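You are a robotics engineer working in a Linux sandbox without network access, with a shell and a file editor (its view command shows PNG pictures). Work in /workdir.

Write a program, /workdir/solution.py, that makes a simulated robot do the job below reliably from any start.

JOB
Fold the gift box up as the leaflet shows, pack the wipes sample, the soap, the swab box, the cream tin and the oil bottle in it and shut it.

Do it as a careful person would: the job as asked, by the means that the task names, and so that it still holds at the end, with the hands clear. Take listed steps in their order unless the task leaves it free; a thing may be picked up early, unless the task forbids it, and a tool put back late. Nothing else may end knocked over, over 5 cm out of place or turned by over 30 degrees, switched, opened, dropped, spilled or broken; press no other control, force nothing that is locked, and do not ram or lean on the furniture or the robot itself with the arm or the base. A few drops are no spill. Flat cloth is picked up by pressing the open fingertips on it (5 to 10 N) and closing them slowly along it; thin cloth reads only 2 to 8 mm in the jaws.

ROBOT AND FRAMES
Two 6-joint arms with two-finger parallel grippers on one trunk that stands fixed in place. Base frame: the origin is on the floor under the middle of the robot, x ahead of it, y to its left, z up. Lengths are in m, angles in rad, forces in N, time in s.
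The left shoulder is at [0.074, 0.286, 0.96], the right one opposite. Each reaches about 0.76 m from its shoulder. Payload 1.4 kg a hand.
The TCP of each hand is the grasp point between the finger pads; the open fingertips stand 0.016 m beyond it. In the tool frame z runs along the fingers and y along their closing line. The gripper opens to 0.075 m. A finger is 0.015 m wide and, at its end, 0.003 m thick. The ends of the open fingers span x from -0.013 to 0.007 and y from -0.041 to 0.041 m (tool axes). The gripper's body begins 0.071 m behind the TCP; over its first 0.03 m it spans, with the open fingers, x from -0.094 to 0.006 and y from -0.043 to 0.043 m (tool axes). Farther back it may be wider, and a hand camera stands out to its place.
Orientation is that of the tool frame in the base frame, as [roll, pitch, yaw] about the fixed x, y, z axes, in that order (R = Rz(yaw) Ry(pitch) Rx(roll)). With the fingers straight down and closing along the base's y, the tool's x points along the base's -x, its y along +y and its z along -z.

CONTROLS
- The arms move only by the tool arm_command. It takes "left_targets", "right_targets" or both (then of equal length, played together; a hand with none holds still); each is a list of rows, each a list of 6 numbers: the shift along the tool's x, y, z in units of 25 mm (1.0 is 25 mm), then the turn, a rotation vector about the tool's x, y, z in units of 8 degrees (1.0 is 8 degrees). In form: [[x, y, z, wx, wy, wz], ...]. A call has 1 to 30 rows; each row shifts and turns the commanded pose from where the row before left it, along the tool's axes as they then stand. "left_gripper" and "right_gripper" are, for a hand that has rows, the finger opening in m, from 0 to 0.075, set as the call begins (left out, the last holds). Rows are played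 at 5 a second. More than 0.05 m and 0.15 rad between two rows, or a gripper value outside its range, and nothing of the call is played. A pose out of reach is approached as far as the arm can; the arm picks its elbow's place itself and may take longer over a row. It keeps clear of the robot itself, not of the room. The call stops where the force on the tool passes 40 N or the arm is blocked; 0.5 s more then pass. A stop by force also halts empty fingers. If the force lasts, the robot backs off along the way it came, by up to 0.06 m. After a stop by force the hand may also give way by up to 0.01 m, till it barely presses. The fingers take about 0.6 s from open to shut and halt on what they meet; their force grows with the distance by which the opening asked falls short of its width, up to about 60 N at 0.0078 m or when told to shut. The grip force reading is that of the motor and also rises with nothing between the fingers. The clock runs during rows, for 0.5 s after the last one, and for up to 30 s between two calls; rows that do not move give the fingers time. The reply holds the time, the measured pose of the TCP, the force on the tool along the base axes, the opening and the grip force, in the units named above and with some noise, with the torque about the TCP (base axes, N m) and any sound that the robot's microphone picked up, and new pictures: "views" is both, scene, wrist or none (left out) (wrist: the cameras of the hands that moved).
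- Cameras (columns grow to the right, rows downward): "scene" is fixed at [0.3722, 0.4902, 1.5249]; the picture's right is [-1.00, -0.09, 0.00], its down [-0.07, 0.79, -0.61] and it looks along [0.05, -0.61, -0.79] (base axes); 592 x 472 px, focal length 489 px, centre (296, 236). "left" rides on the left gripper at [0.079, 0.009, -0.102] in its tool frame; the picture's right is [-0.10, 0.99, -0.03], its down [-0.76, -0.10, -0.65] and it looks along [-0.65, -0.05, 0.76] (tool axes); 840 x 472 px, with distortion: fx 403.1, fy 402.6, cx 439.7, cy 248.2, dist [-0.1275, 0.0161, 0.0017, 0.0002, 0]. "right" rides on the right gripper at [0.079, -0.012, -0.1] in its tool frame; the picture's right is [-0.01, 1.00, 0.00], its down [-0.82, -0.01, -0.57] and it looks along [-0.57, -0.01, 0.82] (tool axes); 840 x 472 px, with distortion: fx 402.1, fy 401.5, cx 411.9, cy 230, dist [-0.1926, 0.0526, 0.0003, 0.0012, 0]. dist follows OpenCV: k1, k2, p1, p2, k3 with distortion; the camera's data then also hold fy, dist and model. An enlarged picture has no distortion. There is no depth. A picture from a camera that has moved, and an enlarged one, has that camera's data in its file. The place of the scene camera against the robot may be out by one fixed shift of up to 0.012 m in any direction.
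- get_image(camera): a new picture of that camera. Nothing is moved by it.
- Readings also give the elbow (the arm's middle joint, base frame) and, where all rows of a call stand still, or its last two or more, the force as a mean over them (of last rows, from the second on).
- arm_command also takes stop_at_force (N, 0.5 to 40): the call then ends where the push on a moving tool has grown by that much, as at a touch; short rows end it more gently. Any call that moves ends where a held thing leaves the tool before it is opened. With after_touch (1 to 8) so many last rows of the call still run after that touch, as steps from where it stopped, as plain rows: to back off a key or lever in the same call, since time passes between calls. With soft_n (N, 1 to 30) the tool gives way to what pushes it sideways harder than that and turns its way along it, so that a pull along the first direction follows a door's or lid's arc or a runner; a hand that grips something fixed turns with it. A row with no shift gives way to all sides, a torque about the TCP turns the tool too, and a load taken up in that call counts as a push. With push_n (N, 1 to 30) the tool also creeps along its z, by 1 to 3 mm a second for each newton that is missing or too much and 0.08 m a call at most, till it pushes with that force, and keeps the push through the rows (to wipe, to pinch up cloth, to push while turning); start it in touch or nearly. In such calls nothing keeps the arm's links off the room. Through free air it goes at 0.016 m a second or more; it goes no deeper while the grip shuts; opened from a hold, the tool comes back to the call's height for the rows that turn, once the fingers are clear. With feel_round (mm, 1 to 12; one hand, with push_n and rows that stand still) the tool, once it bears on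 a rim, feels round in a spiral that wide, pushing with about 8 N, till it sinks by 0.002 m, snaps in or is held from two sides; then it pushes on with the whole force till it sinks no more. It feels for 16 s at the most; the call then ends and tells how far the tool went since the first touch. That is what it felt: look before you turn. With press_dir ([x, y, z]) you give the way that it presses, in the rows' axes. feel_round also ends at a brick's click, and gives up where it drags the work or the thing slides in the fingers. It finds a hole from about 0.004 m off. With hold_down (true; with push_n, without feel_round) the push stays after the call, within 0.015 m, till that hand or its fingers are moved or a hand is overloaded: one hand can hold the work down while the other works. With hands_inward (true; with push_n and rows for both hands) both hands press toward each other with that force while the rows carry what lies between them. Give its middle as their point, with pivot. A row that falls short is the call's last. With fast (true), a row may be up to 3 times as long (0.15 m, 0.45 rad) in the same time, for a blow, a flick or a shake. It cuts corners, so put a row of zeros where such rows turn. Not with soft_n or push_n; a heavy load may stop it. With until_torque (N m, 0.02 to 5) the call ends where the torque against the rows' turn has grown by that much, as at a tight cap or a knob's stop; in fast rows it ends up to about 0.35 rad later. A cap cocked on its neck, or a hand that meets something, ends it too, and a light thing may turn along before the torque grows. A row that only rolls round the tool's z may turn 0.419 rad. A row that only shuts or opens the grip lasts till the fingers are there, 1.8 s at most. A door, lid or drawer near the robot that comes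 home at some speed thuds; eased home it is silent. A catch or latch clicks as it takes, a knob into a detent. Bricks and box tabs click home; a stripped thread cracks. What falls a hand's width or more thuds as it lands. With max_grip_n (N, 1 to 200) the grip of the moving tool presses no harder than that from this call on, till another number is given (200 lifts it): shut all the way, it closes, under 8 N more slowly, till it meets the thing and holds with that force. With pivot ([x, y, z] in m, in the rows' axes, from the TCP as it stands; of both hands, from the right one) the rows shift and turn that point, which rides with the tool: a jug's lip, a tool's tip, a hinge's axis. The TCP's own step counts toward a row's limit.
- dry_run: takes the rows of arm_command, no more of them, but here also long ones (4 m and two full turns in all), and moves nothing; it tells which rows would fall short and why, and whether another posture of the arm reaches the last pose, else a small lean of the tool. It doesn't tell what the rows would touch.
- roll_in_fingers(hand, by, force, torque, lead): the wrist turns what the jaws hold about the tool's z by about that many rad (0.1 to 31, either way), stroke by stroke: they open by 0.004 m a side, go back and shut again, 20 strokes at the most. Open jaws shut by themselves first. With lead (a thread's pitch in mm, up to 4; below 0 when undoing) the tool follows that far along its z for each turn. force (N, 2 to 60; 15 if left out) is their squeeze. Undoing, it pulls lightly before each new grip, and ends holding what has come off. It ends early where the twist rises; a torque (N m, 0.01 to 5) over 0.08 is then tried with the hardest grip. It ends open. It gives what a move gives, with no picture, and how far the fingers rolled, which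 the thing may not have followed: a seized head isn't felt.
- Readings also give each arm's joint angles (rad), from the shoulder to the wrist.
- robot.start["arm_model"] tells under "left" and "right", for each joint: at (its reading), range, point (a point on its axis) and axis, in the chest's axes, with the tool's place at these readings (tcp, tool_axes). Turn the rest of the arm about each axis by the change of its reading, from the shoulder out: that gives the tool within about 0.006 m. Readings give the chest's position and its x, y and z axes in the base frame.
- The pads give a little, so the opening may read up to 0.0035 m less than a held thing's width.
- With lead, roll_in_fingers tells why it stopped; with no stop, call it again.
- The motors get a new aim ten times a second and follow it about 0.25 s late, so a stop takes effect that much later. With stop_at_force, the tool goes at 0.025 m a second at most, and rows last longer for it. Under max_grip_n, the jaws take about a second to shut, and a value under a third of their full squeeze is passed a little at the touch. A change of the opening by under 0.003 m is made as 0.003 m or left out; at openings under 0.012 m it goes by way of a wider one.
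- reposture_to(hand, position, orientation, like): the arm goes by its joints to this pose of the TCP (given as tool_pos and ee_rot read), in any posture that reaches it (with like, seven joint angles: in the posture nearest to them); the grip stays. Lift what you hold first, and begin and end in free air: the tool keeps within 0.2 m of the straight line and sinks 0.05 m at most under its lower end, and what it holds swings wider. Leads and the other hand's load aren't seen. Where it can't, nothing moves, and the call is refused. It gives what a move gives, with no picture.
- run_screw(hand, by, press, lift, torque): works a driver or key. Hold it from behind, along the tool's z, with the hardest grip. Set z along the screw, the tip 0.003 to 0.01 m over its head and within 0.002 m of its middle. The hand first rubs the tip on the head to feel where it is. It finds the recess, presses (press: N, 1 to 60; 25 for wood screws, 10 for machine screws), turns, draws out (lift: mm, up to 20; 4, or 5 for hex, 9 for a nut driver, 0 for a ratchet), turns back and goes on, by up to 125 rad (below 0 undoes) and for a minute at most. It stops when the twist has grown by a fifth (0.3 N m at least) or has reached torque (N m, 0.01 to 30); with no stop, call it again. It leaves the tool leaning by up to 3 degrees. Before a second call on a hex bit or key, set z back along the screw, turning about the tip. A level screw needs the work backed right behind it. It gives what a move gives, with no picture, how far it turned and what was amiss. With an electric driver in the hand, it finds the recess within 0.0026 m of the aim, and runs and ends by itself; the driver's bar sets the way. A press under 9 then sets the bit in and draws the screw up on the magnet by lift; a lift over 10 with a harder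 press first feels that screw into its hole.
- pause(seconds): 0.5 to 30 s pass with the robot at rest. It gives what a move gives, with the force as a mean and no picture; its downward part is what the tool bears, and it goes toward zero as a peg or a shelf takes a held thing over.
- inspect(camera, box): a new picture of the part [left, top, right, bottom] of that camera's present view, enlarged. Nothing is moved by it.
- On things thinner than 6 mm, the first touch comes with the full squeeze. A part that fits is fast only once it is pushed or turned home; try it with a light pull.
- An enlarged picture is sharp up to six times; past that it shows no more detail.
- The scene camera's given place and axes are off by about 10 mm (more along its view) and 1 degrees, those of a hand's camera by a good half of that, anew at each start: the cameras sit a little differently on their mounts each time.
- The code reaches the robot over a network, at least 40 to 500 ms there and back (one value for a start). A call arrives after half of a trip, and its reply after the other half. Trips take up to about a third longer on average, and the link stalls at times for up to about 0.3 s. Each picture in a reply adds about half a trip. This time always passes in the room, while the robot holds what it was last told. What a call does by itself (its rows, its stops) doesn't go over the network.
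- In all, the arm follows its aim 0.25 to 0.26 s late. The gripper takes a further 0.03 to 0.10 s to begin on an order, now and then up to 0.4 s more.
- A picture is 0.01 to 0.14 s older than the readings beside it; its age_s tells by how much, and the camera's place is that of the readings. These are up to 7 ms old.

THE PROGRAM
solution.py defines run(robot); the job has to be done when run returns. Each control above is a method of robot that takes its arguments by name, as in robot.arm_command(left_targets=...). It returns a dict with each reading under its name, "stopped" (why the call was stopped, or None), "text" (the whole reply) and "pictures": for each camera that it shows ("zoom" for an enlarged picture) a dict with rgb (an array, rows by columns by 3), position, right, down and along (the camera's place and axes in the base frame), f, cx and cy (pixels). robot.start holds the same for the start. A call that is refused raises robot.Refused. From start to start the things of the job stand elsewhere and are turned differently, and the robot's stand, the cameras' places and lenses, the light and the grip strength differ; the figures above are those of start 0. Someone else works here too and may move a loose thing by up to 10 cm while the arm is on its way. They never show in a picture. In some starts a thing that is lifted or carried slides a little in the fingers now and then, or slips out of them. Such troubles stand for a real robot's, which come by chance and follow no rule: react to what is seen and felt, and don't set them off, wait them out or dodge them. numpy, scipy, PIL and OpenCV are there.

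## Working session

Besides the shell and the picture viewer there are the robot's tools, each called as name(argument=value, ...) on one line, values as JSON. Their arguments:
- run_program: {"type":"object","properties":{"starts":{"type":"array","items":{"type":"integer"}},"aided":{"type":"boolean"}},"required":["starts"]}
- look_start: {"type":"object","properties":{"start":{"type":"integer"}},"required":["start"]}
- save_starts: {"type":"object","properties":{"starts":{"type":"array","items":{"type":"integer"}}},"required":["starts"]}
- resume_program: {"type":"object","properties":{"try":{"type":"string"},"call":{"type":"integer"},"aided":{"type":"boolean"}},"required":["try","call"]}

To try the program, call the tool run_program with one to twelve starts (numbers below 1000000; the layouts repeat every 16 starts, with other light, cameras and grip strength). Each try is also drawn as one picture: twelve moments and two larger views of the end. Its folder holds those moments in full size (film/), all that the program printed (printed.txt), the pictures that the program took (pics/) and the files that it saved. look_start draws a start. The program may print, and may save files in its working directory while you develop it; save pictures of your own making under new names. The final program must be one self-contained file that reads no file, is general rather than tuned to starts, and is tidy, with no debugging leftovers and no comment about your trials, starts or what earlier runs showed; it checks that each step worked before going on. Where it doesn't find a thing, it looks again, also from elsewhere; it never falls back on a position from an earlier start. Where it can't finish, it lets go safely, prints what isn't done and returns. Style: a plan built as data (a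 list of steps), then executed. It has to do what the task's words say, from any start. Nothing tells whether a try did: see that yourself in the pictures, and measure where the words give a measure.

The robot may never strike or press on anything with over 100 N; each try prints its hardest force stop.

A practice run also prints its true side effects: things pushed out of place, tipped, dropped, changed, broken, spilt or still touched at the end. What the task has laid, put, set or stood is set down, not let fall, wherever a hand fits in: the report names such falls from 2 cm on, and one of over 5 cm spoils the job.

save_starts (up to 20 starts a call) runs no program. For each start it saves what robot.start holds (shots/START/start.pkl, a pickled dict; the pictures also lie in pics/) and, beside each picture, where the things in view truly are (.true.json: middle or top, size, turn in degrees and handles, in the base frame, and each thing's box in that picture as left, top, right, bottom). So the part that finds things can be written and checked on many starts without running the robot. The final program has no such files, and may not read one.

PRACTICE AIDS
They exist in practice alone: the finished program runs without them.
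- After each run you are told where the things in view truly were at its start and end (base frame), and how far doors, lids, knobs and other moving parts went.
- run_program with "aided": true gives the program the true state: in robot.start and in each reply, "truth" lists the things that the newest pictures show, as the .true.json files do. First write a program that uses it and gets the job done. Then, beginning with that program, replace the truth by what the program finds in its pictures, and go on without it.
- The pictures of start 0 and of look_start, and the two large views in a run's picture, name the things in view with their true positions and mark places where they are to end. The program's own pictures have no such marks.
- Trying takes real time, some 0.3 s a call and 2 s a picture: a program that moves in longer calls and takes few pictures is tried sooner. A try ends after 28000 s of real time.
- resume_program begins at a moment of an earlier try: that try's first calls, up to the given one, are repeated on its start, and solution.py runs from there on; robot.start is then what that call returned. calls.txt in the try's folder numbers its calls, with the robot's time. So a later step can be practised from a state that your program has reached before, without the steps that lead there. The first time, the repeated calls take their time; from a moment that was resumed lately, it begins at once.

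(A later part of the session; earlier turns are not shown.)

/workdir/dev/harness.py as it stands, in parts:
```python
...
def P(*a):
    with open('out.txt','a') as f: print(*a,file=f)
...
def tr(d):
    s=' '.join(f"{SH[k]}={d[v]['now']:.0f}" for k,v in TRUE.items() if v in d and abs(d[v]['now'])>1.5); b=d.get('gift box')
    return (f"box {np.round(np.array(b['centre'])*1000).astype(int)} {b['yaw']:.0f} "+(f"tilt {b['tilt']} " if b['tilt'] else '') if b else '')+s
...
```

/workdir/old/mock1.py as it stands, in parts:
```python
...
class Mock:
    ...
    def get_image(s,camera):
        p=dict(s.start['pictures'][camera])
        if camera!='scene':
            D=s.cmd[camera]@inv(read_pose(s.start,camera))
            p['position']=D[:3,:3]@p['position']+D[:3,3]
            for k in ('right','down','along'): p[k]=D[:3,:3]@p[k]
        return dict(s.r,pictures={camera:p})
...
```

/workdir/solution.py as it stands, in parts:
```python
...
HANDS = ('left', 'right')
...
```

run_program(starts=[128,129,130,131,132,133,134,135])

```text
start 128: the program ran to its end; ended at 2026 s after 878 calls; force stops 0; side effects: none; picture: runs/095_start128/film.png
truly, at the start (base frame, m): gift box middle [0.414, 0.071, 0.74], turned -87.0 degrees; wipes sample middle [0.337, -0.27, 0.749], turned 70.0 degrees; gift box inside top [0.416, 0.071, 0.741], turned -87.0 degrees; soap middle [0.511, -0.357, 0.748], turned 128.0 degrees; swab box middle [0.572, -0.136, 0.747], turned 70.0 degrees; cream tin middle [0.36, -0.189, 0.747], turned 3.0 degrees; oil bottle middle [0.437, -0.3, 0.747], turned 75.0 degrees; gift box inner wall middle [0.276, 0.064, 0.74], turned to 0.0 degrees (shut 90.0, open 0.0); gift box wall top middle [0.301, 0.065, 0.74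], turned to 0.0 degrees (shut 90.0, open 0.0); gift box front wall middle [0.327, 0.067, 0.74], turned to -0.1 degrees (shut 90.0, open 0.0); gift box right front ear middle [0.332, -0.077, 0.74], turned to -0.0 degrees (shut 90.0, open 0.0); gift box right side middle [0.421, -0.073, 0.74], turned to -0.0 degrees (shut 90.0, open 0.0); gift box left front ear middle [0.318, 0.21, 0.74], turned to -0.0 degrees (shut 90.0, open 0.0); gift box left side middle [0.407, 0.215, 0.74], turned to -0.0 degrees (shut 90.0, open 0.0); gift box back wall middle [0.501, 0.075, 0.74], turned to -0.0 degrees (shut 90.0, open 0.0); gift box right back ear middle [0.507, -0.069, 0.74], turned to 0.0 degrees (shut 90.0, open 0.0)
truly, at the end (base frame, m): gift box inside top [0.438, -0.02, 0.741], turned 47.0 degrees
truly, parts that move: gift box inner wall turns from 90 (shut) to 0 (open) degrees: 0 at the start, -0.1 to 111.2 on the way, 90.6 at the end; gift box wall top turns from 90 (shut) to 0 (open) degrees: 0 at the start, 0 to 105.7 on the way, 88.5 at the end; gift box front wall turns from 90 (shut) to 0 (open) degrees: -0.1 at the start, -0.1 to 94.4 on the way, 89.3 at the end; gift box right front ear turns from 90 (shut) to 0 (open) degrees: -0 at the start, -0.8 to 153 on the way, 89.6 at the end; gift box right side turns from 90 (shut) to 0 (open) degrees: -0 at the start, -0.1 to 132.1 on the way, 89.7 at the end; gift box left front ear turns from 90 (shut) to 0 (open) degrees: -0 at the start, -0.8 to 153.8 on the way, 89.6 at the end; gift box left side turns from 90 (shut) to 0 (open) degrees: -0 at the start, -0.1 to 132.3 on the way, 89.8 at the end; gift box back wall turns from 90 (shut) to 0 (open) degrees: -0 at the start, -4 to 90.7 on the way,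 87.4 at the end
right side: bend an ear up
right side: lever it up by that ear
right side: stand it up
left side: bend an ear up
left side: lever it up by that ear
left side: stand it up
left side's crease: press it home
right side's crease: press it home
right back ear: turn it in
right front ear: turn it in
left back ear: turn it in
left front ear: turn it in
front wall: start its fold
front wall: push it up
front wall: bend its top over
front wall: bend its top over
front wall: tuck the inner wall in
flap: start the fold of the back wall, which lifts the lid off the table
flap: fold it in
left wing: start its fold
left wing: crease it
right wing: start its fold
right wing: crease it
back wall: push it up
wipes sample: pack it
soap: pack it
swab box: pack it
cream tin: pack it
oil bottle: pack it
lid: shut it with the wings and the flap inside
The box is folded, packed and shut.

start 129: the program ran to its end; ended at 2662 s after 1008 calls; force stops 0; side effects: none; picture: runs/095_start129/film.png
truly, at the start (base frame, m): gift box middle [0.449, 0.17, 0.737], turned -23.0 degrees; wipes sample middle [0.367, -0.203, 0.747], turned -87.0 degrees; gift box inside top [0.45, 0.171, 0.739], turned -23.0 degrees; soap middle [0.557, -0.069, 0.746], turned 163.0 degrees; swab box middle [0.33, -0.033, 0.745], turned -72.0 degrees; cream tin middle [0.298, -0.2, 0.745], turned -76.0 degrees; oil bottle middle [0.434, -0.13, 0.745], turned 99.0 degrees; gift box left front ear middle [0.282, 0.144, 0.737], turned to -0.0 degrees (shut 90.0, open 0.0); gift box wall top middle [0.405, 0.066, 0.737], turned to 0.0 degrees (shut 90.0, open 0.0); gift box front wall middle [0.415, 0.09, 0.737], turned to -0.1 degrees (shut 90.0, open 0.0); gift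 box inner wall middle [0.395, 0.043, 0.737], turned to 0.0 degrees (shut 90.0, open 0.0); gift box left side middle [0.316, 0.226, 0.737], turned to -0.0 degrees (shut 90.0, open 0.0); gift box left back ear middle [0.35, 0.305, 0.737], turned to 0.0 degrees (shut 90.0, open 0.0); gift box back wall middle [0.483, 0.25, 0.737], turned to -0.0 degrees (shut 90.0, open 0.0); gift box right front ear middle [0.547, 0.031, 0.737], turned to -0.0 degrees (shut 90.0, open 0.0); gift box right side middle [0.582, 0.113, 0.737], turned to -0.0 degrees (shut 90.0, open 0.0)
truly, at the end (base frame, m): gift box middle [0.424, 0.15, 0.737], turned 1.0 degrees; gift box back wall middle [0.423, 0.216, 0.76], turned to 87.4 degrees (shut 90.0, open 0.0); tub nozzle middle [0.561, 0.51, 0.749], turned -88.0 degrees
truly, parts that move: gift box left front ear turns from 90 (shut) to 0 (open) degrees: -0 at the start, -0.5 to 152.6 on the way, 89.6 at the end; gift box wall top turns from 90 (shut) to 0 (open) degrees: 0 at the start, 0 to 97.6 on the way, 87.5 at the end; gift box front wall turns from 90 (shut) to 0 (open) degrees: -0.1 at the start, -0.1 to 90 on the way, 89.3 at the end; gift box inner wall turns from 90 (shut) to 0 (open) degrees: 0 at the start, 0 to 111.1 on the way, 91.6 at the end; gift box left side turns from 90 (shut) to 0 (open) degrees: -0 at the start, -0.1 to 132 on the way, 90 at the end; gift box left back ear turns from 90 (shut) to 0 (open) degrees: 0 at the start, 0 to 157.9 on the way, 89.4 at the end; gift box back wall turns from 90 (shut) to 0 (open) degrees: -0 at the start, -3.7 to 90.7 on the way, 87.4 at the end; gift box right front ear turns from 90 (shut) to 0 (open) degrees: -0 at the start, -1.4 to 155.2 on the way, 89.6 at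 the end
right side: bend an ear up
right side: lever it up by that ear
right side: stand it up
left side: bend an ear up
left side: lever it up by that ear
left side: stand it up
left side's crease: press it home
right side's crease: press it home
right back ear: turn it in
right front ear: turn it in
left back ear: turn it in
left front ear: turn it in
front wall: start its fold
front wall: push it up
front wall: bend its top over
front wall: tuck the inner wall in
flap: start the fold of the back wall, which lifts the lid off the table
flap: fold it in
left wing: start its fold
left wing: crease it
right wing: start its fold
right wing: crease it
back wall: push it up
back wall: push it up
wipes sample: pack it
  trouble: the wipes sample is not where it was
wipes sample: pack it
soap: pack it
swab box: pack it
cream tin: pack it
oil bottle: pack it
lid: shut it with the wings and the flap inside
The box is folded, packed and shut.

start 130: the program ran to its end; ended at 2386 s after 933 calls; force stops 1, the hardest at 40 N; side effects: none; picture: runs/095_start130/film.png
truly, at the start (base frame, m): gift box middle [0.367, 0.252, 0.745], turned -23.0 degrees; wipes sample middle [0.339, 0.049, 0.755], turned -179.0 degrees; gift box inside top [0.368, 0.254, 0.747], turned -23.0 degrees; swab box middle [0.387, -0.071, 0.753], turned 21.0 degrees; cream tin middle [0.508, -0.006, 0.753], turned 115.0 degrees; oil bottle middle [0.303, -0.094, 0.753], turned 102.0 degrees; gift box back wall middle [0.401, 0.332, 0.745], turned to -0.0 degrees (shut 90.0, open 0.0); gift box front wall middle [0.333, 0.173, 0.745], turned to -0.1 degrees (shut 90.0, open 0.0); gift box left side middle [0.235, 0.309, 0.745], turned to -0.0 degrees (shut 90.0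, open 0.0); gift box left back ear middle [0.269, 0.388, 0.745], turned to 0.0 degrees (shut 90.0, open 0.0); gift box lid middle [0.433, 0.407, 0.745], turned to 0.1 degrees (shut 90.0, open 0.0); gift box wall top middle [0.323, 0.149, 0.745], turned to 0.0 degrees (shut 90.0, open 0.0); gift box left front ear middle [0.2, 0.227, 0.745], turned to -0.0 degrees (shut 90.0, open 0.0); gift box inner wall middle [0.313, 0.125, 0.745], turned to 0.0 degrees (shut 90.0, open 0.0); gift box right side middle [0.5, 0.196, 0.745], turned to -0.0 degrees (shut 90.0, open 0.0); gift box left lid wing middle [0.311, 0.462, 0.745], turned to 0.0 degrees (shut 90.0, open 0.0)
truly, at the end (base frame, m): gift box middle [0.335, 0.077, 0.745], turned -8.0 degrees; gift box inside top [0.335, 0.079, 0.747], turned -8.0 degrees; tub nozzle middle [0.178, 0.666, 0.757], turned -46.0 degrees; tub nozzle middle [0.329, 0.662, 0.757], turned -125.0 degrees; wipes roll middle [0.227, 0.795, 0.785], turned -99.0 degrees; wipes roll middle [0.366, 0.809, 0.785], turned -34.0 degrees; tub nozzle middle [0.467, 0.683, 0.757], turned -143.0 degrees; wipes roll middle [0.442, 0.759, 0.785], turned -71.0 degrees
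truly, parts that move: gift box back wall turns from 90 (shut) to 0 (open) degrees: -0 at the start, -4.1 to 90.7 on the way, 87.4 at the end; gift box front wall turns from 90 (shut) to 0 (open) degrees: -0.1 at the start, -3.7 to 90.6 on the way, 89.3 at the end; gift box left side turns from 90 (shut) to 0 (open) degrees: -0 at the start, -0.1 to 132.7 on the way, 89.8 at the end; gift box left back ear turns from 90 (shut) to 0 (open) degrees: 0 at the start, 0 to 156.6 on the way, 89.6 at the end; gift box lid turns from 90 (shut) to 0 (open) degrees: 0.1 at the start, -0.6 to 95.8 on the way, 95.8 at the end; gift box wall top turns from 90 (shut) to 0 (open) degrees: 0 at the start, 0 to 98 on the way, 86.9 at the end; gift box left front ear turns from 90 (shut) to 0 (open) degrees: -0 at the start, -1.5 to 148.5 on the way, 89.6 at the end; gift box inner wall turns from 90 (shut) to 0 (open) degrees: 0 at the start, 0 to 108.9 on the way, 92.1 at the end
right side: bend an ear up
right side: lever it up by that ear
right side: stand it up
left side: bend an ear up
left side: lever it up by that ear
left side: stand it up
  trouble: a move ended early (stopped in row 4 (left hand): the force on the tool passed its limit at 40 N (the readings are from after the stop); the commanded pose is now the measured one)
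left side: stand it up
left side's crease: press it home
right side's crease: press it home
right back ear: turn it in
right front ear: turn it in
left back ear: turn it in
left front ear: turn it in
front wall: start its fold
front wall: push it up
front wall: bend its top over
front wall: tuck the inner wall in
flap: start the fold of the back wall, which lifts the lid off the table
flap: fold it in
left wing: start its fold
left wing: crease it
right wing: start its fold
right wing: crease it
back wall: push it up
wipes sample: pack it
soap: pack it
swab box: pack it
cream tin: pack it
  trouble: a move ended early (stopped in row 4 (left hand): the held thing left the tool; the commanded pose is now the measured one)
cream tin: pack it
oil bottle: pack it
lid: shut it with the wings and the flap inside
The box is folded, packed and shut.

start 131: the program ran to its end; ended at 2088 s after 856 calls; force stops 0; side effects: none; picture: runs/095_start131/film.png
truly, at the start (base frame, m): gift box middle [0.291, 0.141, 0.736], turned -73.0 degrees; wipes sample middle [0.474, -0.17, 0.746], turned 150.0 degrees; gift box inside top [0.293, 0.142, 0.738], turned -73.0 degrees; soap middle [0.458, -0.061, 0.745], turned -16.0 degrees; swab box middle [0.32, -0.143, 0.744], turned 86.0 degrees; cream tin middle [0.258, -0.06, 0.745], turned 62.0 degrees; oil bottle middle [0.362, -0.076, 0.744], turned -20.0 degrees; gift box back wall middle [0.374, 0.166, 0.736], turned to -0.0 degrees (shut 90.0, open 0.0); gift box right front ear middle [0.247, -0.023, 0.736], turned to -0.0 degrees (shut 90.0, open 0.0); gift box front wall middle [0.208, 0.116, 0.736], turned to -0.0 degrees (shut 90.0, open 0.0); gift box right side middle [0.333, 0.003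, 0.736], turned to -0.0 degrees (shut 90.0, open 0.0); gift box wall top middle [0.183, 0.109, 0.736], turned to -0.0 degrees (shut 90.0, open 0.0); gift box right back ear middle [0.415, 0.028, 0.736], turned to 0.0 degrees (shut 90.0, open 0.0); gift box inner wall middle [0.159, 0.101, 0.736], turned to -0.0 degrees (shut 90.0, open 0.0); gift box lid middle [0.452, 0.19, 0.736], turned to -0.0 degrees (shut 90.0, open 0.0); gift box left side middle [0.25, 0.279, 0.736], turned to 0.0 degrees (shut 90.0, open 0.0)
truly, at the end (base frame, m): gift box inside top [0.425, 0.025, 0.738], turned -13.0 degrees
truly, parts that move: gift box back wall turns from 90 (shut) to 0 (open) degrees: -0 at the start, -3.9 to 90.8 on the way, 87.4 at the end; gift box right front ear turns from 90 (shut) to 0 (open) degrees: -0 at the start, -0.7 to 153.6 on the way, 89.6 at the end; gift box front wall turns from 90 (shut) to 0 (open) degrees: -0 at the start, -0 to 92.2 on the way, 89.3 at the end; gift box right side turns from 90 (shut) to 0 (open) degrees: -0 at the start, -0.1 to 131.9 on the way, 89.3 at the end; gift box wall top turns from 90 (shut) to 0 (open) degrees: -0 at the start, -0 to 98.1 on the way, 87.5 at the end; gift box right back ear turns from 90 (shut) to 0 (open) degrees: 0 at the start, 0 to 156.6 on the way, 89.5 at the end; gift box inner wall turns from 90 (shut) to 0 (open) degrees: -0 at the start, -0 to 111.7 on the way, 91.6 at the end; gift box lid turns from 90 (shut) to 0 (open) degrees: -0 at the start, -0.6 to 95.7 on the way, 95.7 at the end
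right side: bend an ear up
right side: lever it up by that ear
right side: stand it up
left side: bend an ear up
left side: lever it up by that ear
left side: stand it up
left side's crease: press it home
right side's crease: press it home
right back ear: turn it in
right front ear: turn it in
left back ear: turn it in
left front ear: turn it in
front wall: start its fold
front wall: push it up
front wall: bend its top over
front wall: tuck the inner wall in
flap: start the fold of the back wall, which lifts the lid off the table
flap: fold it in
left wing: start its fold
left wing: crease it
right wing: start its fold
right wing: crease it
back wall: push it up
wipes sample: pack it
soap: pack it
swab box: pack it
cream tin: pack it
oil bottle: pack it
lid: shut it with the wings and the flap inside
The box is folded, packed and shut.

start 132: the program ran to its end; ended at 2351 s after 998 calls; force stops 0; side effects: none; picture: runs/095_start132/film.png
truly, at the start (base frame, m): gift box middle [0.336, 0.264, 0.733], turned 76.0 degrees; wipes sample middle [0.553, 0.061, 0.742], turned 102.0 degrees; gift box inside top [0.334, 0.265, 0.734], turned 76.0 degrees; soap middle [0.461, 0.046, 0.741], turned -105.0 degrees; swab box middle [0.346, 0.05, 0.74], turned 135.0 degrees; cream tin middle [0.505, -0.052, 0.74], turned -154.0 degrees; oil bottle middle [0.393, -0.085, 0.74], turned 21.0 degrees; gift box front wall middle [0.42, 0.243, 0.733], turned to -0.1 degrees (shut 90.0, open 0.0); gift box back wall middle [0.252, 0.286, 0.733], turned to -0.0 degrees (shut 90.0, open 0.0); gift box left side middle [0.301, 0.124, 0.733], turned to -0.0 degrees (shut 90.0, open 0.0); gift box wall top middle [0.445, 0.237, 0.733], turned to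 0.0 degrees (shut 90.0, open 0.0); gift box left back ear middle [0.217, 0.146, 0.733], turned to 0.0 degrees (shut 90.0, open 0.0); gift box left front ear middle [0.387, 0.103, 0.733], turned to -0.0 degrees (shut 90.0, open 0.0); gift box inner wall middle [0.47, 0.23, 0.733], turned to 0.0 degrees (shut 90.0, open 0.0); gift box lid middle [0.173, 0.306, 0.733], turned to 0.1 degrees (shut 90.0, open 0.0); gift box right side middle [0.372, 0.404, 0.733], turned to -0.0 degrees (shut 90.0, open 0.0)
truly, at the end (base frame, m): gift box inside top [0.426, 0.104, 0.734], turned 149.0 degrees; tub nozzle middle [0.153, 0.579, 0.744], turned -30.0 degrees; tub nozzle middle [0.243, 0.618, 0.744], turned -110.0 degrees; wipes roll middle [0.172, 0.727, 0.773], turned -38.0 degrees; wipes roll middle [0.207, 0.805, 0.773], turned -84.0 degrees; tub nozzle middle [0.385, 0.735, 0.744], turned -114.0 degrees; wipes roll middle [0.353, 0.803, 0.773], turned -78.0 degrees; gift box right side middle [0.323, 0.169, 0.755], turned to 89.8 degrees (shut 90.0, open 0.0)
truly, parts that move: gift box front wall turns from 90 (shut) to 0 (open) degrees: -0.1 at the start, -4.5 to 92.1 on the way, 89.3 at the end; gift box back wall turns from 90 (shut) to 0 (open) degrees: -0 at the start, -3.4 to 90.7 on the way, 87.4 at the end; gift box left side turns from 90 (shut) to 0 (open) degrees: -0 at the start, -0.1 to 131.9 on the way, 89.8 at the end; gift box wall top turns from 90 (shut) to 0 (open) degrees: 0 at the start, 0 to 98.3 on the way, 87 at the end; gift box left back ear turns from 90 (shut) to 0 (open) degrees: 0 at the start, -0.5 to 156.5 on the way, 89.4 at the end; gift box left front ear turns from 90 (shut) to 0 (open) degrees: -0 at the start, -0 to 157.7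 on the way, 89.6 at the end; gift box inner wall turns from 90 (shut) to 0 (open) degrees: 0 at the start, 0 to 111.1 on the way, 92.1 at the end; gift box lid turns from 90 (shut) to 0 (open) degrees: 0.1 at the start, -1 to 95.8 on the way, 95.8 at the end
right side: bend an ear up
  trouble: a move ended early (stopped in row 1 (left hand): the held thing left the tool; the commanded pose is now the measured one)
right side: bend an ear up
right side: lever it up by that ear
right side: stand it up
left side: bend an ear up
left side: lever it up by that ear
  trouble: a move ended early (stopped in row 14 (left hand): the held thing left the tool; the commanded pose is now the measured one)
left side: lever it up by that ear
left side: stand it up
left side's crease: press it home
right side's crease: press it home
right back ear: turn it in
right front ear: turn it in
left back ear: turn it in
left front ear: turn it in
front wall: start its fold
front wall: push it up
front wall: bend its top over
front wall: tuck the inner wall in
  trouble: the oil bottle is not where it was
front wall: tuck the inner wall in
flap: start the fold of the back wall, which lifts the lid off the table
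flap: fold it in
left wing: start its fold
left wing: crease it
right wing: start its fold
right wing: crease it
back wall: push it up
wipes sample: pack it
soap: pack it
swab box: pack it
cream tin: pack it
oil bottle: pack it
lid: shut it with the wings and the flap inside
The box is folded, packed and shut.

start 133: the program ran to its end; ended at 2296 s after 1002 calls; force stops 0; side effects: none; picture: runs/095_start133/film.png
truly, at the start (base frame, m): gift box middle [0.394, 0.336, 0.737], turned -9.0 degrees; wipes sample middle [0.413, -0.049, 0.746], turned -55.0 degrees; gift box inside top [0.394, 0.337, 0.738], turned -9.0 degrees; soap middle [0.509, -0.054, 0.745], turned -83.0 degrees; swab box middle [0.396, 0.087, 0.744], turned 14.0 degrees; cream tin middle [0.468, -0.131, 0.744], turned 13.0 degrees; oil bottle middle [0.253, -0.049, 0.744], turned 116.0 degrees; gift box left front ear middle [0.237, 0.27, 0.737], turned to -0.0 degrees (shut 90.0, open 0.0); gift box front wall middle [0.38, 0.25, 0.737], turned to -0.1 degrees (shut 90.0, open 0.0); gift box wall top middle [0.376, 0.225, 0.737], turned to 0.0 degrees (shut 90.0, open 0.0); gift box inner wall middle [0.372, 0.2, 0.737], turned to 0.0 degrees (shut 90.0, open 0.0); gift box left side middle [0.251, 0.358, 0.737], turned to -0.0 degrees (shut 90.0, open 0.0); gift box left back ear middle [0.265, 0.443, 0.737], turned to 0.0 degrees (shut 90.0, open 0.0); gift box back wall middle [0.407, 0.421, 0.737], turned to -0.0 degrees (shut 90.0, open 0.0); gift box right front ear middle [0.522, 0.225, 0.737], turned to -0.0 degrees (shut 90.0, open 0.0); gift box right side middle [0.536, 0.313, 0.737], turned to -0.0 degrees (shut 90.0, open 0.0)
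truly, at the end (base frame, m): gift box middle [0.341, 0.148, 0.737], turned -177.0 degrees; tub nozzle middle [0.28, 0.604, 0.748], turned -126.0 degrees; wipes roll middle [0.331, 0.765, 0.777], turned -58.0 degrees; tub nozzle middle [0.425, 0.661, 0.748], turned -33.0 degrees; gift box wall top middle [0.338, 0.209, 0.782], turned to 84.8 degrees (shut 90.0, open 0.0); wipes roll middle [0.414, 0.763, 0.777], turned -128.0 degrees; gift box front wall middle [0.338, 0.212, 0.759], turned to 89.4 degrees (shut 90.0, open 0.0); gift box inner wall middle [0.338, 0.205, 0.76], turned to 94.3 degrees (shut 90.0, open 0.0); gift box right side middle [0.22, 0.142, 0.759], turned to 89.8 degrees (shut 90.0, open 0.0); gift box right lid wing middle [0.226, 0.137, 0.762], turned to 95.3 degrees (shut 90.0, open 0.0); wipes roll middle [0.48, 0.766, 0.777], turned -128.0 degrees; tub nozzle middle [0.534, 0.647, 0.748], turned -128.0 degrees
truly, parts that move: gift box left front ear turns from 90 (shut) to 0 (open) degrees: -0 at the start, -0 to 152.8 on the way, 89.6 at the end; gift box front wall turns from 90 (shut) to 0 (open) degrees: -0.1 at the start, -3.9 to 90 on the way, 89.4 at the end; gift box wall top turns from 90 (shut) to 0 (open) degrees: 0 at the start, 0 to 96.5 on the way, 84.8 at the end; gift box inner wall turns from 90 (shut) to 0 (open) degrees: 0 at the start, 0 to 111.1 on the way, 94.3 at the end; gift box left side turns from 90 (shut) to 0 (open) degrees: -0 at the start, -0.1 to 132 on the way, 90.2 at the end; gift box left back ear turns from 90 (shut) to 0 (open) degrees: 0 at the start, -1.3 to 155.2 on the way, 89.4 at the end; gift box back wall turns from 90 (shut) to 0 (open) degrees: -0 at the start, -0.5 to 90.6 on the way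, 87.4 at the end; gift box right front ear turns from 90 (shut) to 0 (open) degrees: -0 at the start, -0 to 156.3 on the way, 89.6 at the end
right side: bend an ear up
right side: lever it up by that ear
right side: stand it up
left side: bend an ear up
left side: lever it up by that ear
left side: stand it up
left side's crease: press it home
right side's crease: press it home
right back ear: turn it in
right front ear: turn it in
left back ear: turn it in
left front ear: turn it in
front wall: start its fold
front wall: push it up
front wall: bend its top over
front wall: tuck the inner wall in
flap: start the fold of the back wall, which lifts the lid off the table
flap: fold it in
left wing: start its fold
left wing: crease it
right wing: start its fold
right wing: crease it
back wall: push it up
wipes sample: pack it
soap: pack it
swab box: pack it
cream tin: pack it
oil bottle: pack it
lid: shut it with the wings and the flap inside
  trouble: the box has been moved
lid: shut it with the wings and the flap inside
The box is folded, packed and shut.

start 134: the program ran to its end; ended at 2297 s after 870 calls; force stops 0; side effects: none; picture: runs/095_start134/film.png
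truly, at the start (base frame, m): gift box middle [0.375, 0.277, 0.745], turned -118.0 degrees; wipes sample middle [0.588, -0.012, 0.755], turned -67.0 degrees; gift box inside top [0.376, 0.276, 0.747], turned -118.0 degrees; soap middle [0.496, -0.166, 0.754], turned 112.0 degrees; swab box middle [0.416, -0.08, 0.753], turned 53.0 degrees; cream tin middle [0.345, -0.12, 0.753], turned 113.0 degrees; oil bottle middle [0.597, -0.119, 0.753], turned 11.0 degrees; gift box right side middle [0.307, 0.149, 0.745], turned to -0.0 degrees (shut 90.0, open 0.0); gift box front wall middle [0.298, 0.318, 0.745], turned to -0.1 degrees (shut 90.0, open 0.0); gift box right front ear middle [0.228, 0.191, 0.745], turned to -0.0 degrees (shut 90.0, open 0.0); gift box back wall middle [0.451, 0.236, 0.745], turned to -0.0 degrees (shut 90.0, open 0.0); gift box right back ear middle [0.383, 0.109, 0.745], turned to 0.0 degrees (shut 90.0, open 0.0); gift box wall top middle [0.275, 0.33, 0.745], turned to 0.0 degrees (shut 90.0, open 0.0); gift box inner wall middle [0.253, 0.341, 0.745], turned to 0.0 degrees (shut 90.0, open 0.0); gift box right lid wing middle [0.463, 0.079, 0.745], turned to 0.0 degrees (shut 90.0, open 0.0); gift box lid middle [0.523, 0.198, 0.745], turned to 0.1 degrees (shut 90.0, open 0.0)
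truly, at the end (base frame, m): gift box middle [0.396, 0.147, 0.745], turned -154.0 degrees; gift box inside top [0.397, 0.145, 0.747], turned -154.0 degrees; tub nozzle middle [0.282, 0.515, 0.757], turned -109.0 degrees; wipes roll middle [0.282, 0.69, 0.785], turned -66.0 degrees; tub nozzle middle [0.418, 0.509, 0.757], turned -125.0 degrees; wipes roll middle [0.375, 0.691, 0.785], turned -88.0 degrees; wipes roll middle [0.458, 0.663, 0.785], turned -145.0 degrees; tub nozzle middle [0.483, 0.543, 0.757], turned -136.0 degrees; gift box wall top middle [0.369, 0.201, 0.791], turned to 85.2 degrees (shut 90.0, open 0.0); gift box front wall middle [0.368, 0.204, 0.768], turned to 89.4 degrees (shut 90.0, open 0.0); gift box inner wall middle [0.371, 0.198, 0.769], turned to 93.8 degrees (shut 90.0, open 0.0); gift box lid flap middle [0.373, 0.194, 0.765], turned to 83.8 degrees (shut 90.0, open 0.0)
truly, parts that move: gift box right side turns from 90 (shut) to 0 (open) degrees: -0 at the start, -0 to 131.8 on the way, 89.8 at the end; gift box front wall turns from 90 (shut) to 0 (open) degrees: -0.1 at the start, -4 to 92 on the way, 89.4 at the end; gift box right front ear turns from 90 (shut) to 0 (open) degrees: -0 at the start, -0 to 154.5 on the way, 89.6 at the end; gift box back wall turns from 90 (shut) to 0 (open) degrees: -0 at the start, -3.8 to 90.7 on the way, 87.4 at the end; gift box right back ear turns from 90 (shut) to 0 (open) degrees: 0 at the start, -0.7 to 152.8 on the way, 89.4 at the end; gift box wall top turns from 90 (shut) to 0 (open) degrees: 0 at the start, 0 to 98.5 on the way, 85.2 at the end; gift box inner wall turns from 90 (shut) to 0 (open) degrees: 0 at the start, 0 to 110.9 on the way, 93.8 at the end; gift box right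 lid wing turns from 90 (shut) to 0 (open) degrees: 0 at the start, 0 to 157.8 on the way, 93.8 at the end
left side: bend an ear up
left side: lever it up by that ear
  trouble: a move ended early (stopped in row 23 (left hand): the held thing left the tool; the commanded pose is now the measured one)
left side: stand it up
right side: bend an ear up
right side: lever it up by that ear
right side: stand it up
right side's crease: press it home
left side's crease: press it home
left back ear: turn it in
left front ear: turn it in
right back ear: turn it in
right front ear: turn it in
front wall: start its fold
front wall: push it up
front wall: bend its top over
front wall: tuck the inner wall in
flap: start the fold of the back wall, which lifts the lid off the table
flap: fold it in
right wing: start its fold
right wing: crease it
left wing: start its fold
left wing: crease it
back wall: push it up
wipes sample: pack it
soap: pack it
swab box: pack it
cream tin: pack it
oil bottle: pack it
lid: shut it with the wings and the flap inside
The box is folded, packed and shut.

start 135: the program ran to its end; ended at 2441 s after 897 calls; force stops 0; side effects: none; picture: runs/095_start135/film.png
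truly, at the start (base frame, m): gift box middle [0.452, 0.218, 0.744], turned -97.0 degrees; wipes sample middle [0.459, -0.239, 0.753], turned -92.0 degrees; gift box inside top [0.454, 0.218, 0.745], turned -97.0 degrees; soap middle [0.592, -0.1, 0.752], turned -77.0 degrees; swab box middle [0.286, -0.206, 0.751], turned 82.0 degrees; cream tin middle [0.323, -0.095, 0.751], turned 174.0 degrees; oil bottle middle [0.348, -0.021, 0.751], turned 66.0 degrees; gift box right front ear middle [0.347, 0.085, 0.744], turned to -0.0 degrees (shut 90.0, open 0.0); gift box inner wall middle [0.315, 0.234, 0.744], turned to 0.0 degrees (shut 90.0, open 0.0); gift box wall top middle [0.34, 0.231, 0.744], turned to 0.0 degrees (shut 90.0, open 0.0); gift box front wall middle [0.366, 0.228, 0.744], turned to -0.1 degrees (shut 90.0, open 0.0); gift box right side middle [0.435, 0.075, 0.744], turned to -0.0 degrees (shut 90.0, open 0.0); gift box right back ear middle [0.521, 0.065, 0.744], turned to 0.0 degrees (shut 90.0, open 0.0); gift box back wall middle [0.538, 0.208, 0.744], turned to -0.0 degrees (shut 90.0, open 0.0); gift box left front ear middle [0.38, 0.371, 0.744], turned to -0.0 degrees (shut 90.0, open 0.0); gift box left side middle [0.469, 0.361, 0.744], turned to -0.0 degrees (shut 90.0, open 0.0)
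truly, at the end (base frame, m): gift box inside top [0.473, 0.068, 0.745], turned 26.0 degrees; tub nozzle middle [0.53, 0.526, 0.755], turned -96.0 degrees
truly, parts that move: gift box right front ear turns from 90 (shut) to 0 (open) degrees: -0 at the start, -1.7 to 144.1 on the way, 89.6 at the end; gift box inner wall turns from 90 (shut) to 0 (open) degrees: 0 at the start, 0 to 108.3 on the way, 92 at the end; gift box wall top turns from 90 (shut) to 0 (open) degrees: 0 at the start, 0 to 97.6 on the way, 87.1 at the end; gift box front wall turns from 90 (shut) to 0 (open) degrees: -0.1 at the start, -0.1 to 90.6 on the way, 89.3 at the end; gift box right side turns from 90 (shut) to 0 (open) degrees: -0 at the start, -0 to 132.3 on the way, 89.8 at the end; gift box right back ear turns from 90 (shut) to 0 (open) degrees: 0 at the start, 0 to 144.4 on the way, 89.4 at the end; gift box back wall turns from 90 (shut) to 0 (open) degrees: -0 at the start, -4 to 90.6 on the way, 87.4 at the end; gift box left front ear turns from 90 (shut) to 0 (open) degrees: -0 at the start, -0.5 to 148.4 on the way, 89.6 at the end
left side: bend an ear up
left side: lever it up by that ear
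left side: stand it up
right side: bend an ear up
right side: lever it up by that ear
right side: stand it up
  trouble: a pose is out of reach
right side's crease: press it home
left side's crease: press it home
left back ear: turn it in
left front ear: turn it in
right back ear: turn it in
right front ear: turn it in
front wall: start its fold
front wall: push it up
front wall: bend its top over
front wall: tuck the inner wall in
flap: start the fold of the back wall, which lifts the lid off the table
flap: fold it in
right wing: start its fold
right wing: crease it
left wing: start its fold
left wing: crease it
back wall: push it up
wipes sample: pack it
soap: pack it
swab box: pack it
  trouble: a move ended early (stopped in row 4 (left hand): the held thing left the tool; the commanded pose is now the measured one)
swab box: pack it
cream tin: pack it
oil bottle: pack it
lid: shut it with the wings and the flap inside
The box is folded, packed and shut.
```

```bash
cd /workdir && cat dev/ends.py dev/mont.py; ls runs/095_start128 runs/095_start128/film; ls runs/095_start128/pics | tail -12
```

```text
"""ends.py RUNGLOB: for each try, the look before the last step and the last two pictures, cropped round the card"""
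import sys,cv2,numpy as np,glob,re
rows=[]
for d in sorted(glob.glob(f'/workdir/runs/{sys.argv[1]}')):
    fs=sorted(glob.glob(d+'/pics/*.png'),key=lambda f:int(f.split('/')[-1].split('_')[0])); ns=[int(f.split('/')[-1].split('_')[0]) for f in fs]
    k=max(i for i in range(1,len(ns)) if ns[i]-ns[i-1]>14)
    row=[]
    for f in (fs[k-3],fs[k-2],fs[-2],fs[-1]):
        im=cv2.imread(f); L=np.log(im+4.); m=cv2.morphologyEx(np.uint8(L[...,0]+L[...,2]-2*L[...,1]>.35),cv2.MORPH_OPEN,np.ones((7,7)))
        n,lab,st,c=cv2.connectedComponentsWithStats(m)
        x,y,w,h=st[1+st[1:,4].argmax(),:4] if n>1 else (0,0,840,472); s=max(w/4,h/3)*1.1
        M=np.float32([[100/s,0,200-(x+w/2)*100/s],[0,100/s,150-(y+h/2)*100/s]])*.55; im=cv2.warpAffine(cv2.GaussianBlur(im,(0,0),.6),M,(220,165)); row.append(im)
    cv2.putText(row[0],d.split('start')[-1],(3,14),0,.5,(0,255,255),1); rows.append(np.hstack(row))
if len(rows)%2: rows.append(rows[0]*0)
cv2.imwrite('/tmp/m.png',np.vstack([np.hstack(rows[i:i+2]) for i in range(0,len(rows),2)]))
import sys,cv2,numpy as np,glob
run=sys.argv[1]; cols=int(sys.argv[2]); W=int(sys.argv[3]); ims=[]
for n in sys.argv[4:]:
    f=(glob.glob(f'/workdir/runs/{run}/pics/{n}_*.png') or glob.glob(f'/workdir/runs/{n}'))[0]; im=cv2.imread(f); im=cv2.resize(im,(W,W*9//16),interpolation=cv2.INTER_AREA); cv2.putText(im,n[:14],(4,16),0,.5,(0,255,255),1); ims.append(im)
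while len(ims)%cols: ims.append(ims[0]*0)
cv2.imwrite('/tmp/m.png',np.vstack([np.hstack(ims[i:i+cols]) for i in range(0,len(ims),cols)]))
runs/095_start128:
calls.txt
film
film.png
pics
printed.txt
solution.py

runs/095_start128/film:
00_0s.png
01_46s.png
02_104s.png
03_186s.png
04_289s.png
05_461s.png
06_719s.png
07_900s.png
08_1119s.png
09_1381s.png
10_1711s.png
11_2026s.png
898_right.json
898_right.png
907_left.json
907_left.png
908_right.json
908_right.png
913_left.json
913_left.png
939_left.json
939_left.png
940_right.json
940_right.png
```

```bash
cd /workdir && cat > dev/ends.py <<'EOF'
"""ends.py RUNGLOB: for each try, the look before the last step and the last two pictures"""
import sys,cv2,numpy as np,glob,re
rows=[]
for d in sorted(sum((glob.glob(f'/workdir/runs/{g}') for g in sys.argv[1:]),[])):
    fs=sorted(glob.glob(d+'/pics/*.png'),key=lambda f:int(f.split('/')[-1].split('_')[0])); ns=[int(f.split('/')[-1].split('_')[0]) for f in fs]
    k=max(i for i in range(1,len(ns)) if ns[i]-ns[i-1]>14)
    row=[]
    for f in (fs[k-3],fs[k-2],fs[-2],fs[-1]):
        im=cv2.imread(f); L=np.log(cv2.GaussianBlur(im,(0,0),2)+25.); p=L[...,0]+L[...,2]-2*L[...,1]
        u=np.uint8(np.clip((p+.3)*200,0,255)); t,m=cv2.threshold(u,0,1,cv2.THRESH_OTSU); m=np.uint8(p>max(np.percentile(p,99)-.2,np.median(p)+.08))
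        m=cv2.morphologyEx(cv2.morphologyEx(m,cv2.MORPH_OPEN,np.ones((7,7))),cv2.MORPH_CLOSE,np.ones((31,31)))
        n,lab,st,c=cv2.connectedComponentsWithStats(m)
        x,y,w,h=st[1+st[1:,4].argmax(),:4] if n>1 else (0,0,840,472); s=max(w/4,h/3,70)*1.15
        M=np.float32([[100/s,0,200-(x+w/2)*100/s],[0,100/s,150-(y+h/2)*100/s]])*.6; im=cv2.warpAffine(cv2.GaussianBlur(im,(0,0),.6),M,(240,180)); row.append(im)
    cv2.putText(row[0],d.split('start')[-1],(3,14),0,.5,(0,255,255),1); rows.append(np.hstack(row))
if len(rows)%2: rows.append(rows[0]*0)
cv2.imwrite('/tmp/m.png',np.vstack([np.hstack(rows[i:i+2]) for i in range(0,len(rows),2)]))
EOF
python dev/ends.py '095_*'
```

```text
(no output)
```

View /tmp/m.png

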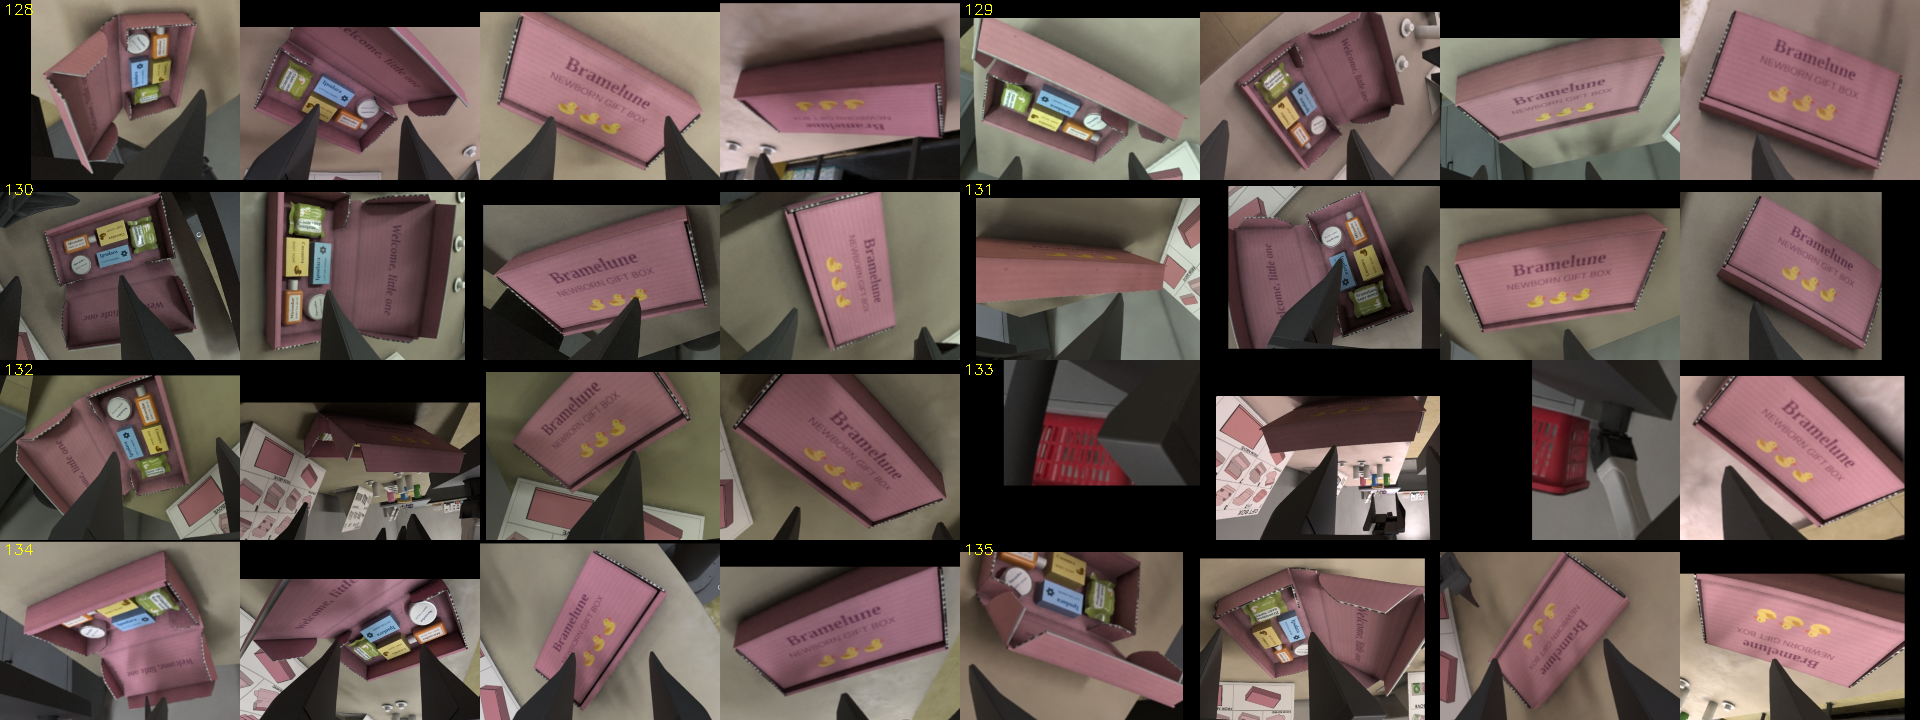

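```bash
cd /workdir && ls runs/095_start133/pics | grep png | sort -n | tail -16 | tr '\n' ' '; echo; grep -n -i "stop\|force" runs/095_start130/calls.txt | head; head -3 runs/095_start130/calls.txt
```

```text
987_right.png 993_left.png 1002_left.png 1003_right.png 1008_left.png 1009_right.png 1014_right.png 1021_left.png 1022_right.png 1027_left.png 1028_right.png 1031_right.png 1057_left.png 1058_right.png 1063_left.png 1064_right.png 
1 2.8 s arm_command
2 3.8 s reposture_to
3 6.4 s arm_command
```

View /workdir/runs/095_start133/film.png

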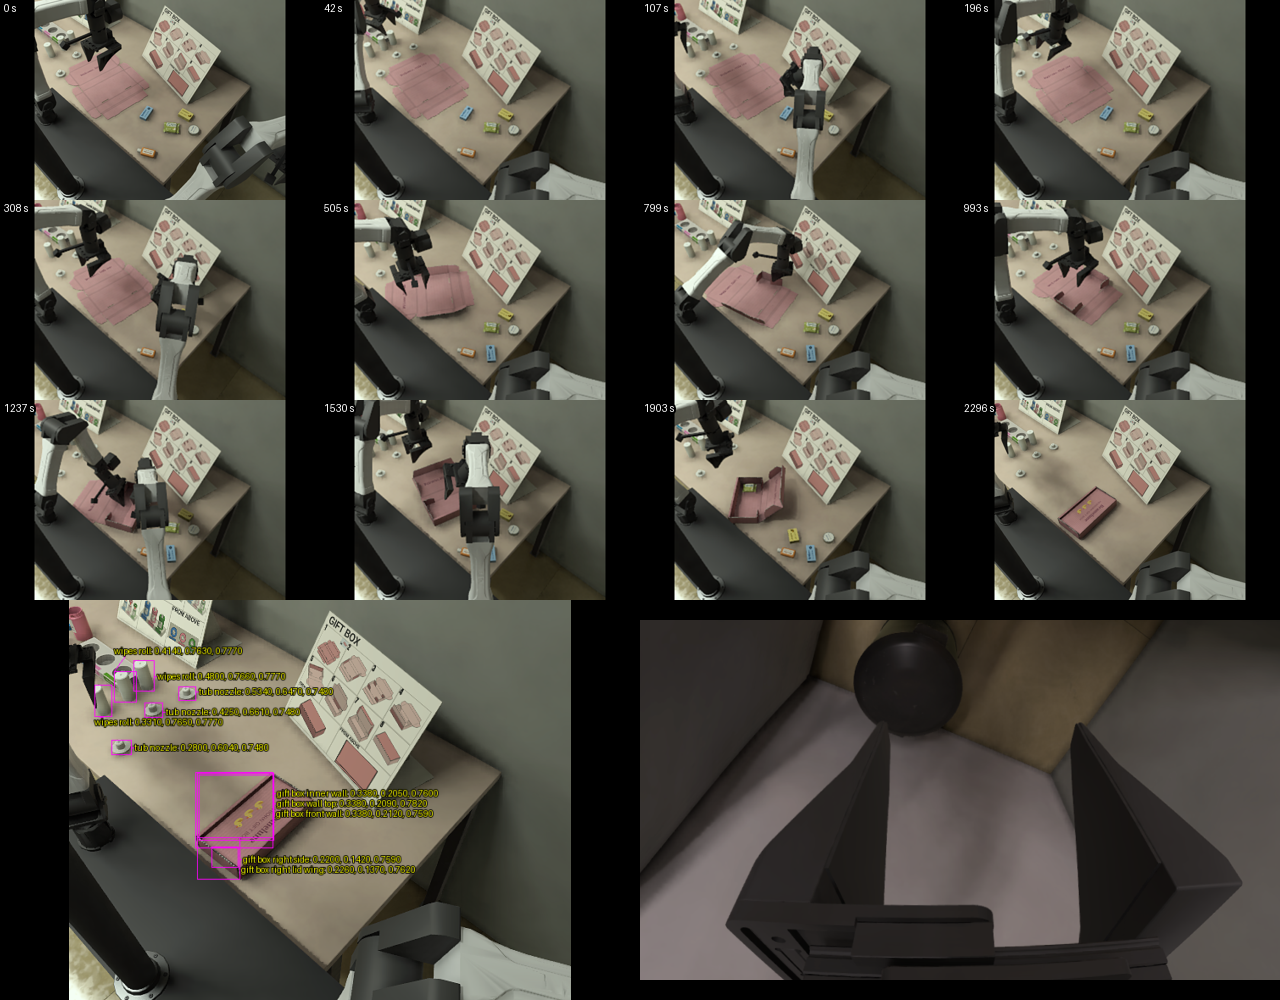

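```bash
cd /workdir && python dev/mont.py 095_start133 4 480 1002 1003 1008 1009 && cp /tmp/m.png /tmp/m1.png; awk '$2>400 && $2<800' runs/095_start130/calls.txt | awk '{printf "%s:%s:%s ", $1,$2,substr($4,1,3)}'; echo; ls runs/095_start130/pics | grep png | sort -n | sed -n 28,80p | tr '\n' ' '; cat dev/peek.py
```

```text
177:401.3:arm 178:403.7:arm 179:405.9:arm 180:408.8:arm 181:409.8:rep 182:414.9:arm 183:415.9:rep 184:416.1:get 185:416.6:get 186:430.7:arm 187:431.7:rep 188:438.5:arm 189:440.5:arm 190:441.5:rep 191:441.8:get 192:444.1:arm 193:446.1:arm 194:451.5:arm 195:453.3:arm 196:456.4:arm 197:457.4:rep 198:462.7:arm 199:463.7:rep 200:463.9:get 201:464.3:get 202:471.4:arm 203:472.4:rep 204:475.2:arm 205:476.2:rep 206:476.5:get 207:479.3:arm 208:481.3:arm 209:486.6:arm 210:490.3:arm 211:496.8:arm 212:497.8:rep 213:503.3:arm 214:504.3:rep 215:504.6:get 216:504.9:get 217:512.6:arm 218:513.5:rep 219:517.2:arm 220:518.2:rep 221:518.4:get 222:520.9:arm 223:522.6:arm 224:529.4:arm 225:533.2:arm 226:534.8:arm 227:538.3:arm 228:542.1:arm 229:543.1:rep 230:548.4:arm 231:549.4:rep 232:549.7:get 233:550.1:get 234:558.1:arm 235:559.1:rep 236:562.8:arm 237:563.8:rep 238:564.1:get 239:566.7:arm 240:568.0:arm 241:569.0:rep 242:570.0:rep 243:571.0:arm 244:573.6:arm 245:577.8:arm 246:578.7:rep 247:583.5:arm 248:584.4:rep 249:584.7:get 250:585.1:get 251:592.0:arm 252:593.0:rep 253:597.0:arm 254:598.0:rep 255:598.3:get 256:600.9:arm 257:603.7:arm 258:610.5:arm 259:615.6:arm 260:618.0:arm 261:620.2:arm 262:624.0:arm 263:625.0:rep 264:630.9:arm 265:631.9:rep 266:632.1:get 267:632.5:get 268:640.8:arm 269:641.8:rep 270:645.4:arm 271:646.4:rep 272:646.7:get 273:649.2:arm 274:651.6:arm 275:658.4:arm 276:665.2:arm 277:671.9:arm 278:678.7:arm 279:679.9:arm 280:682.3:arm 281:684.5:arm 282:688.0:arm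 283:689.0:rep 284:694.3:arm 285:695.2:rep 286:695.5:get 287:695.9:get 288:703.6:arm 289:704.5:rep 290:708.1:arm 291:709.1:rep 292:709.4:get 293:712.0:arm 294:714.3:arm 295:721.1:arm 296:727.9:arm 297:734.7:arm 298:741.5:arm 299:742.6:arm 300:745.0:arm 301:747.2:arm 302:748.8:arm 303:749.8:rep 304:754.7:arm 305:755.7:rep 306:756.0:get 307:756.4:get 308:772.7:arm 309:773.7:rep 310:775.4:arm 311:776.3:rep 312:776.6:get 313:779.0:arm 314:780.6:arm 315:783.0:arm 316:784.8:arm 317:788.7:arm 318:789.7:rep 319:794.8:arm 320:795.8:rep 321:796.1:get 322:796.5:get 
106_left.png 110_left.png 113_left.png 117_left.png 121_left.png 135_left.png 140_left.png 141_right.png 147_left.png 159_left.png 160_right.png 167_left.png 180_left.png 181_right.png 187_left.png 196_left.png 197_right.png 202_left.png 203_right.png 209_left.png 221_left.png 222_right.png 229_left.png 239_left.png 240_right.png 245_left.png 255_left.png 256_right.png 262_left.png 274_left.png 275_right.png 280_left.png 292_left.png 293_right.png 298_left.png 310_left.png 311_right.png 317_left.png 332_left.png 333_right.png 338_left.png 353_left.png 354_right.png 360_left.png 369_left.png 370_right.png 375_right.png 389_left.png 390_right.png 396_left.png 405_left.png 406_right.png 411_left.png import sys; sys.path.insert(0,'/workdir/dev')
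from harness import *
def show(r,tag=''):
    P(tag,r.get('stopped'),*[r.get(k) for k in ('left_tool_pos','left_ee_rot','left_mean force','left_opening','left_grip_force','right_ft_force')]); P('   ',tr({t['name']:t for t in r.get('truth') or []}))
def run(robot):
    show(robot.start); pickle.dump(dict(robot.start),open('s.pkl','wb'))
    for h in HANDS: show(robot.get_image(camera=h))
```

View /tmp/m1.png

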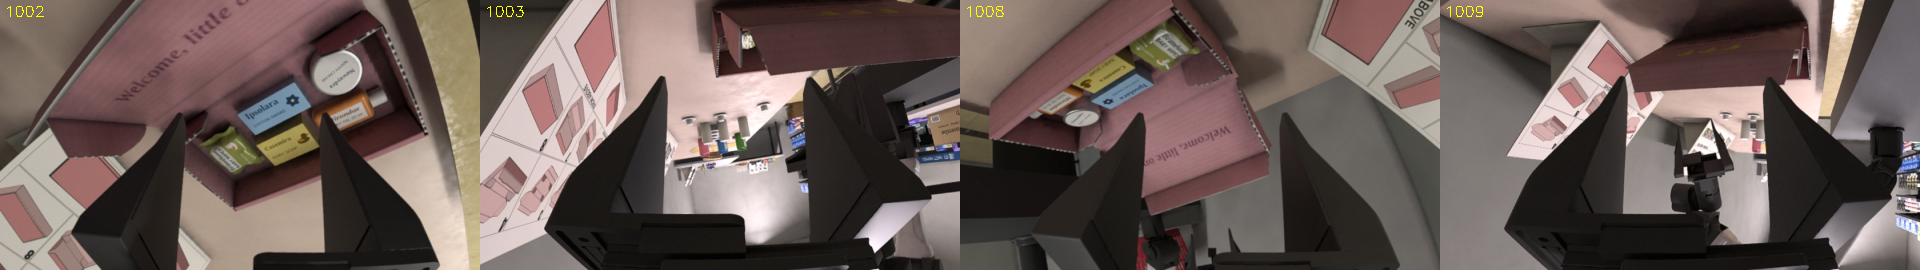

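```bash
cd /workdir && cp solution.py /tmp/sol_095.py && cat > dev/peek.py <<'EOF'
import sys; sys.path.insert(0,'/workdir/dev')
from harness import *
def show(r,tag=''):
    P(tag,r.get('stopped'),*[r.get(k) for k in ('left_tool_pos','left_ee_rot','left_ft_force','left_opening','left_grip_force','right_ft_force')]); P('   ',tr({t['name']:t for t in r.get('truth') or []}))
def run(robot):
    show(robot.start); pickle.dump(dict(robot.start),open('s.pkl','wb')); P(robot.start.get('text','')[:900])
    for h in (*HANDS,'scene'): show(robot.get_image(camera=h))
EOF
cp dev/peek.py solution.py
```

```text
(no output)
```

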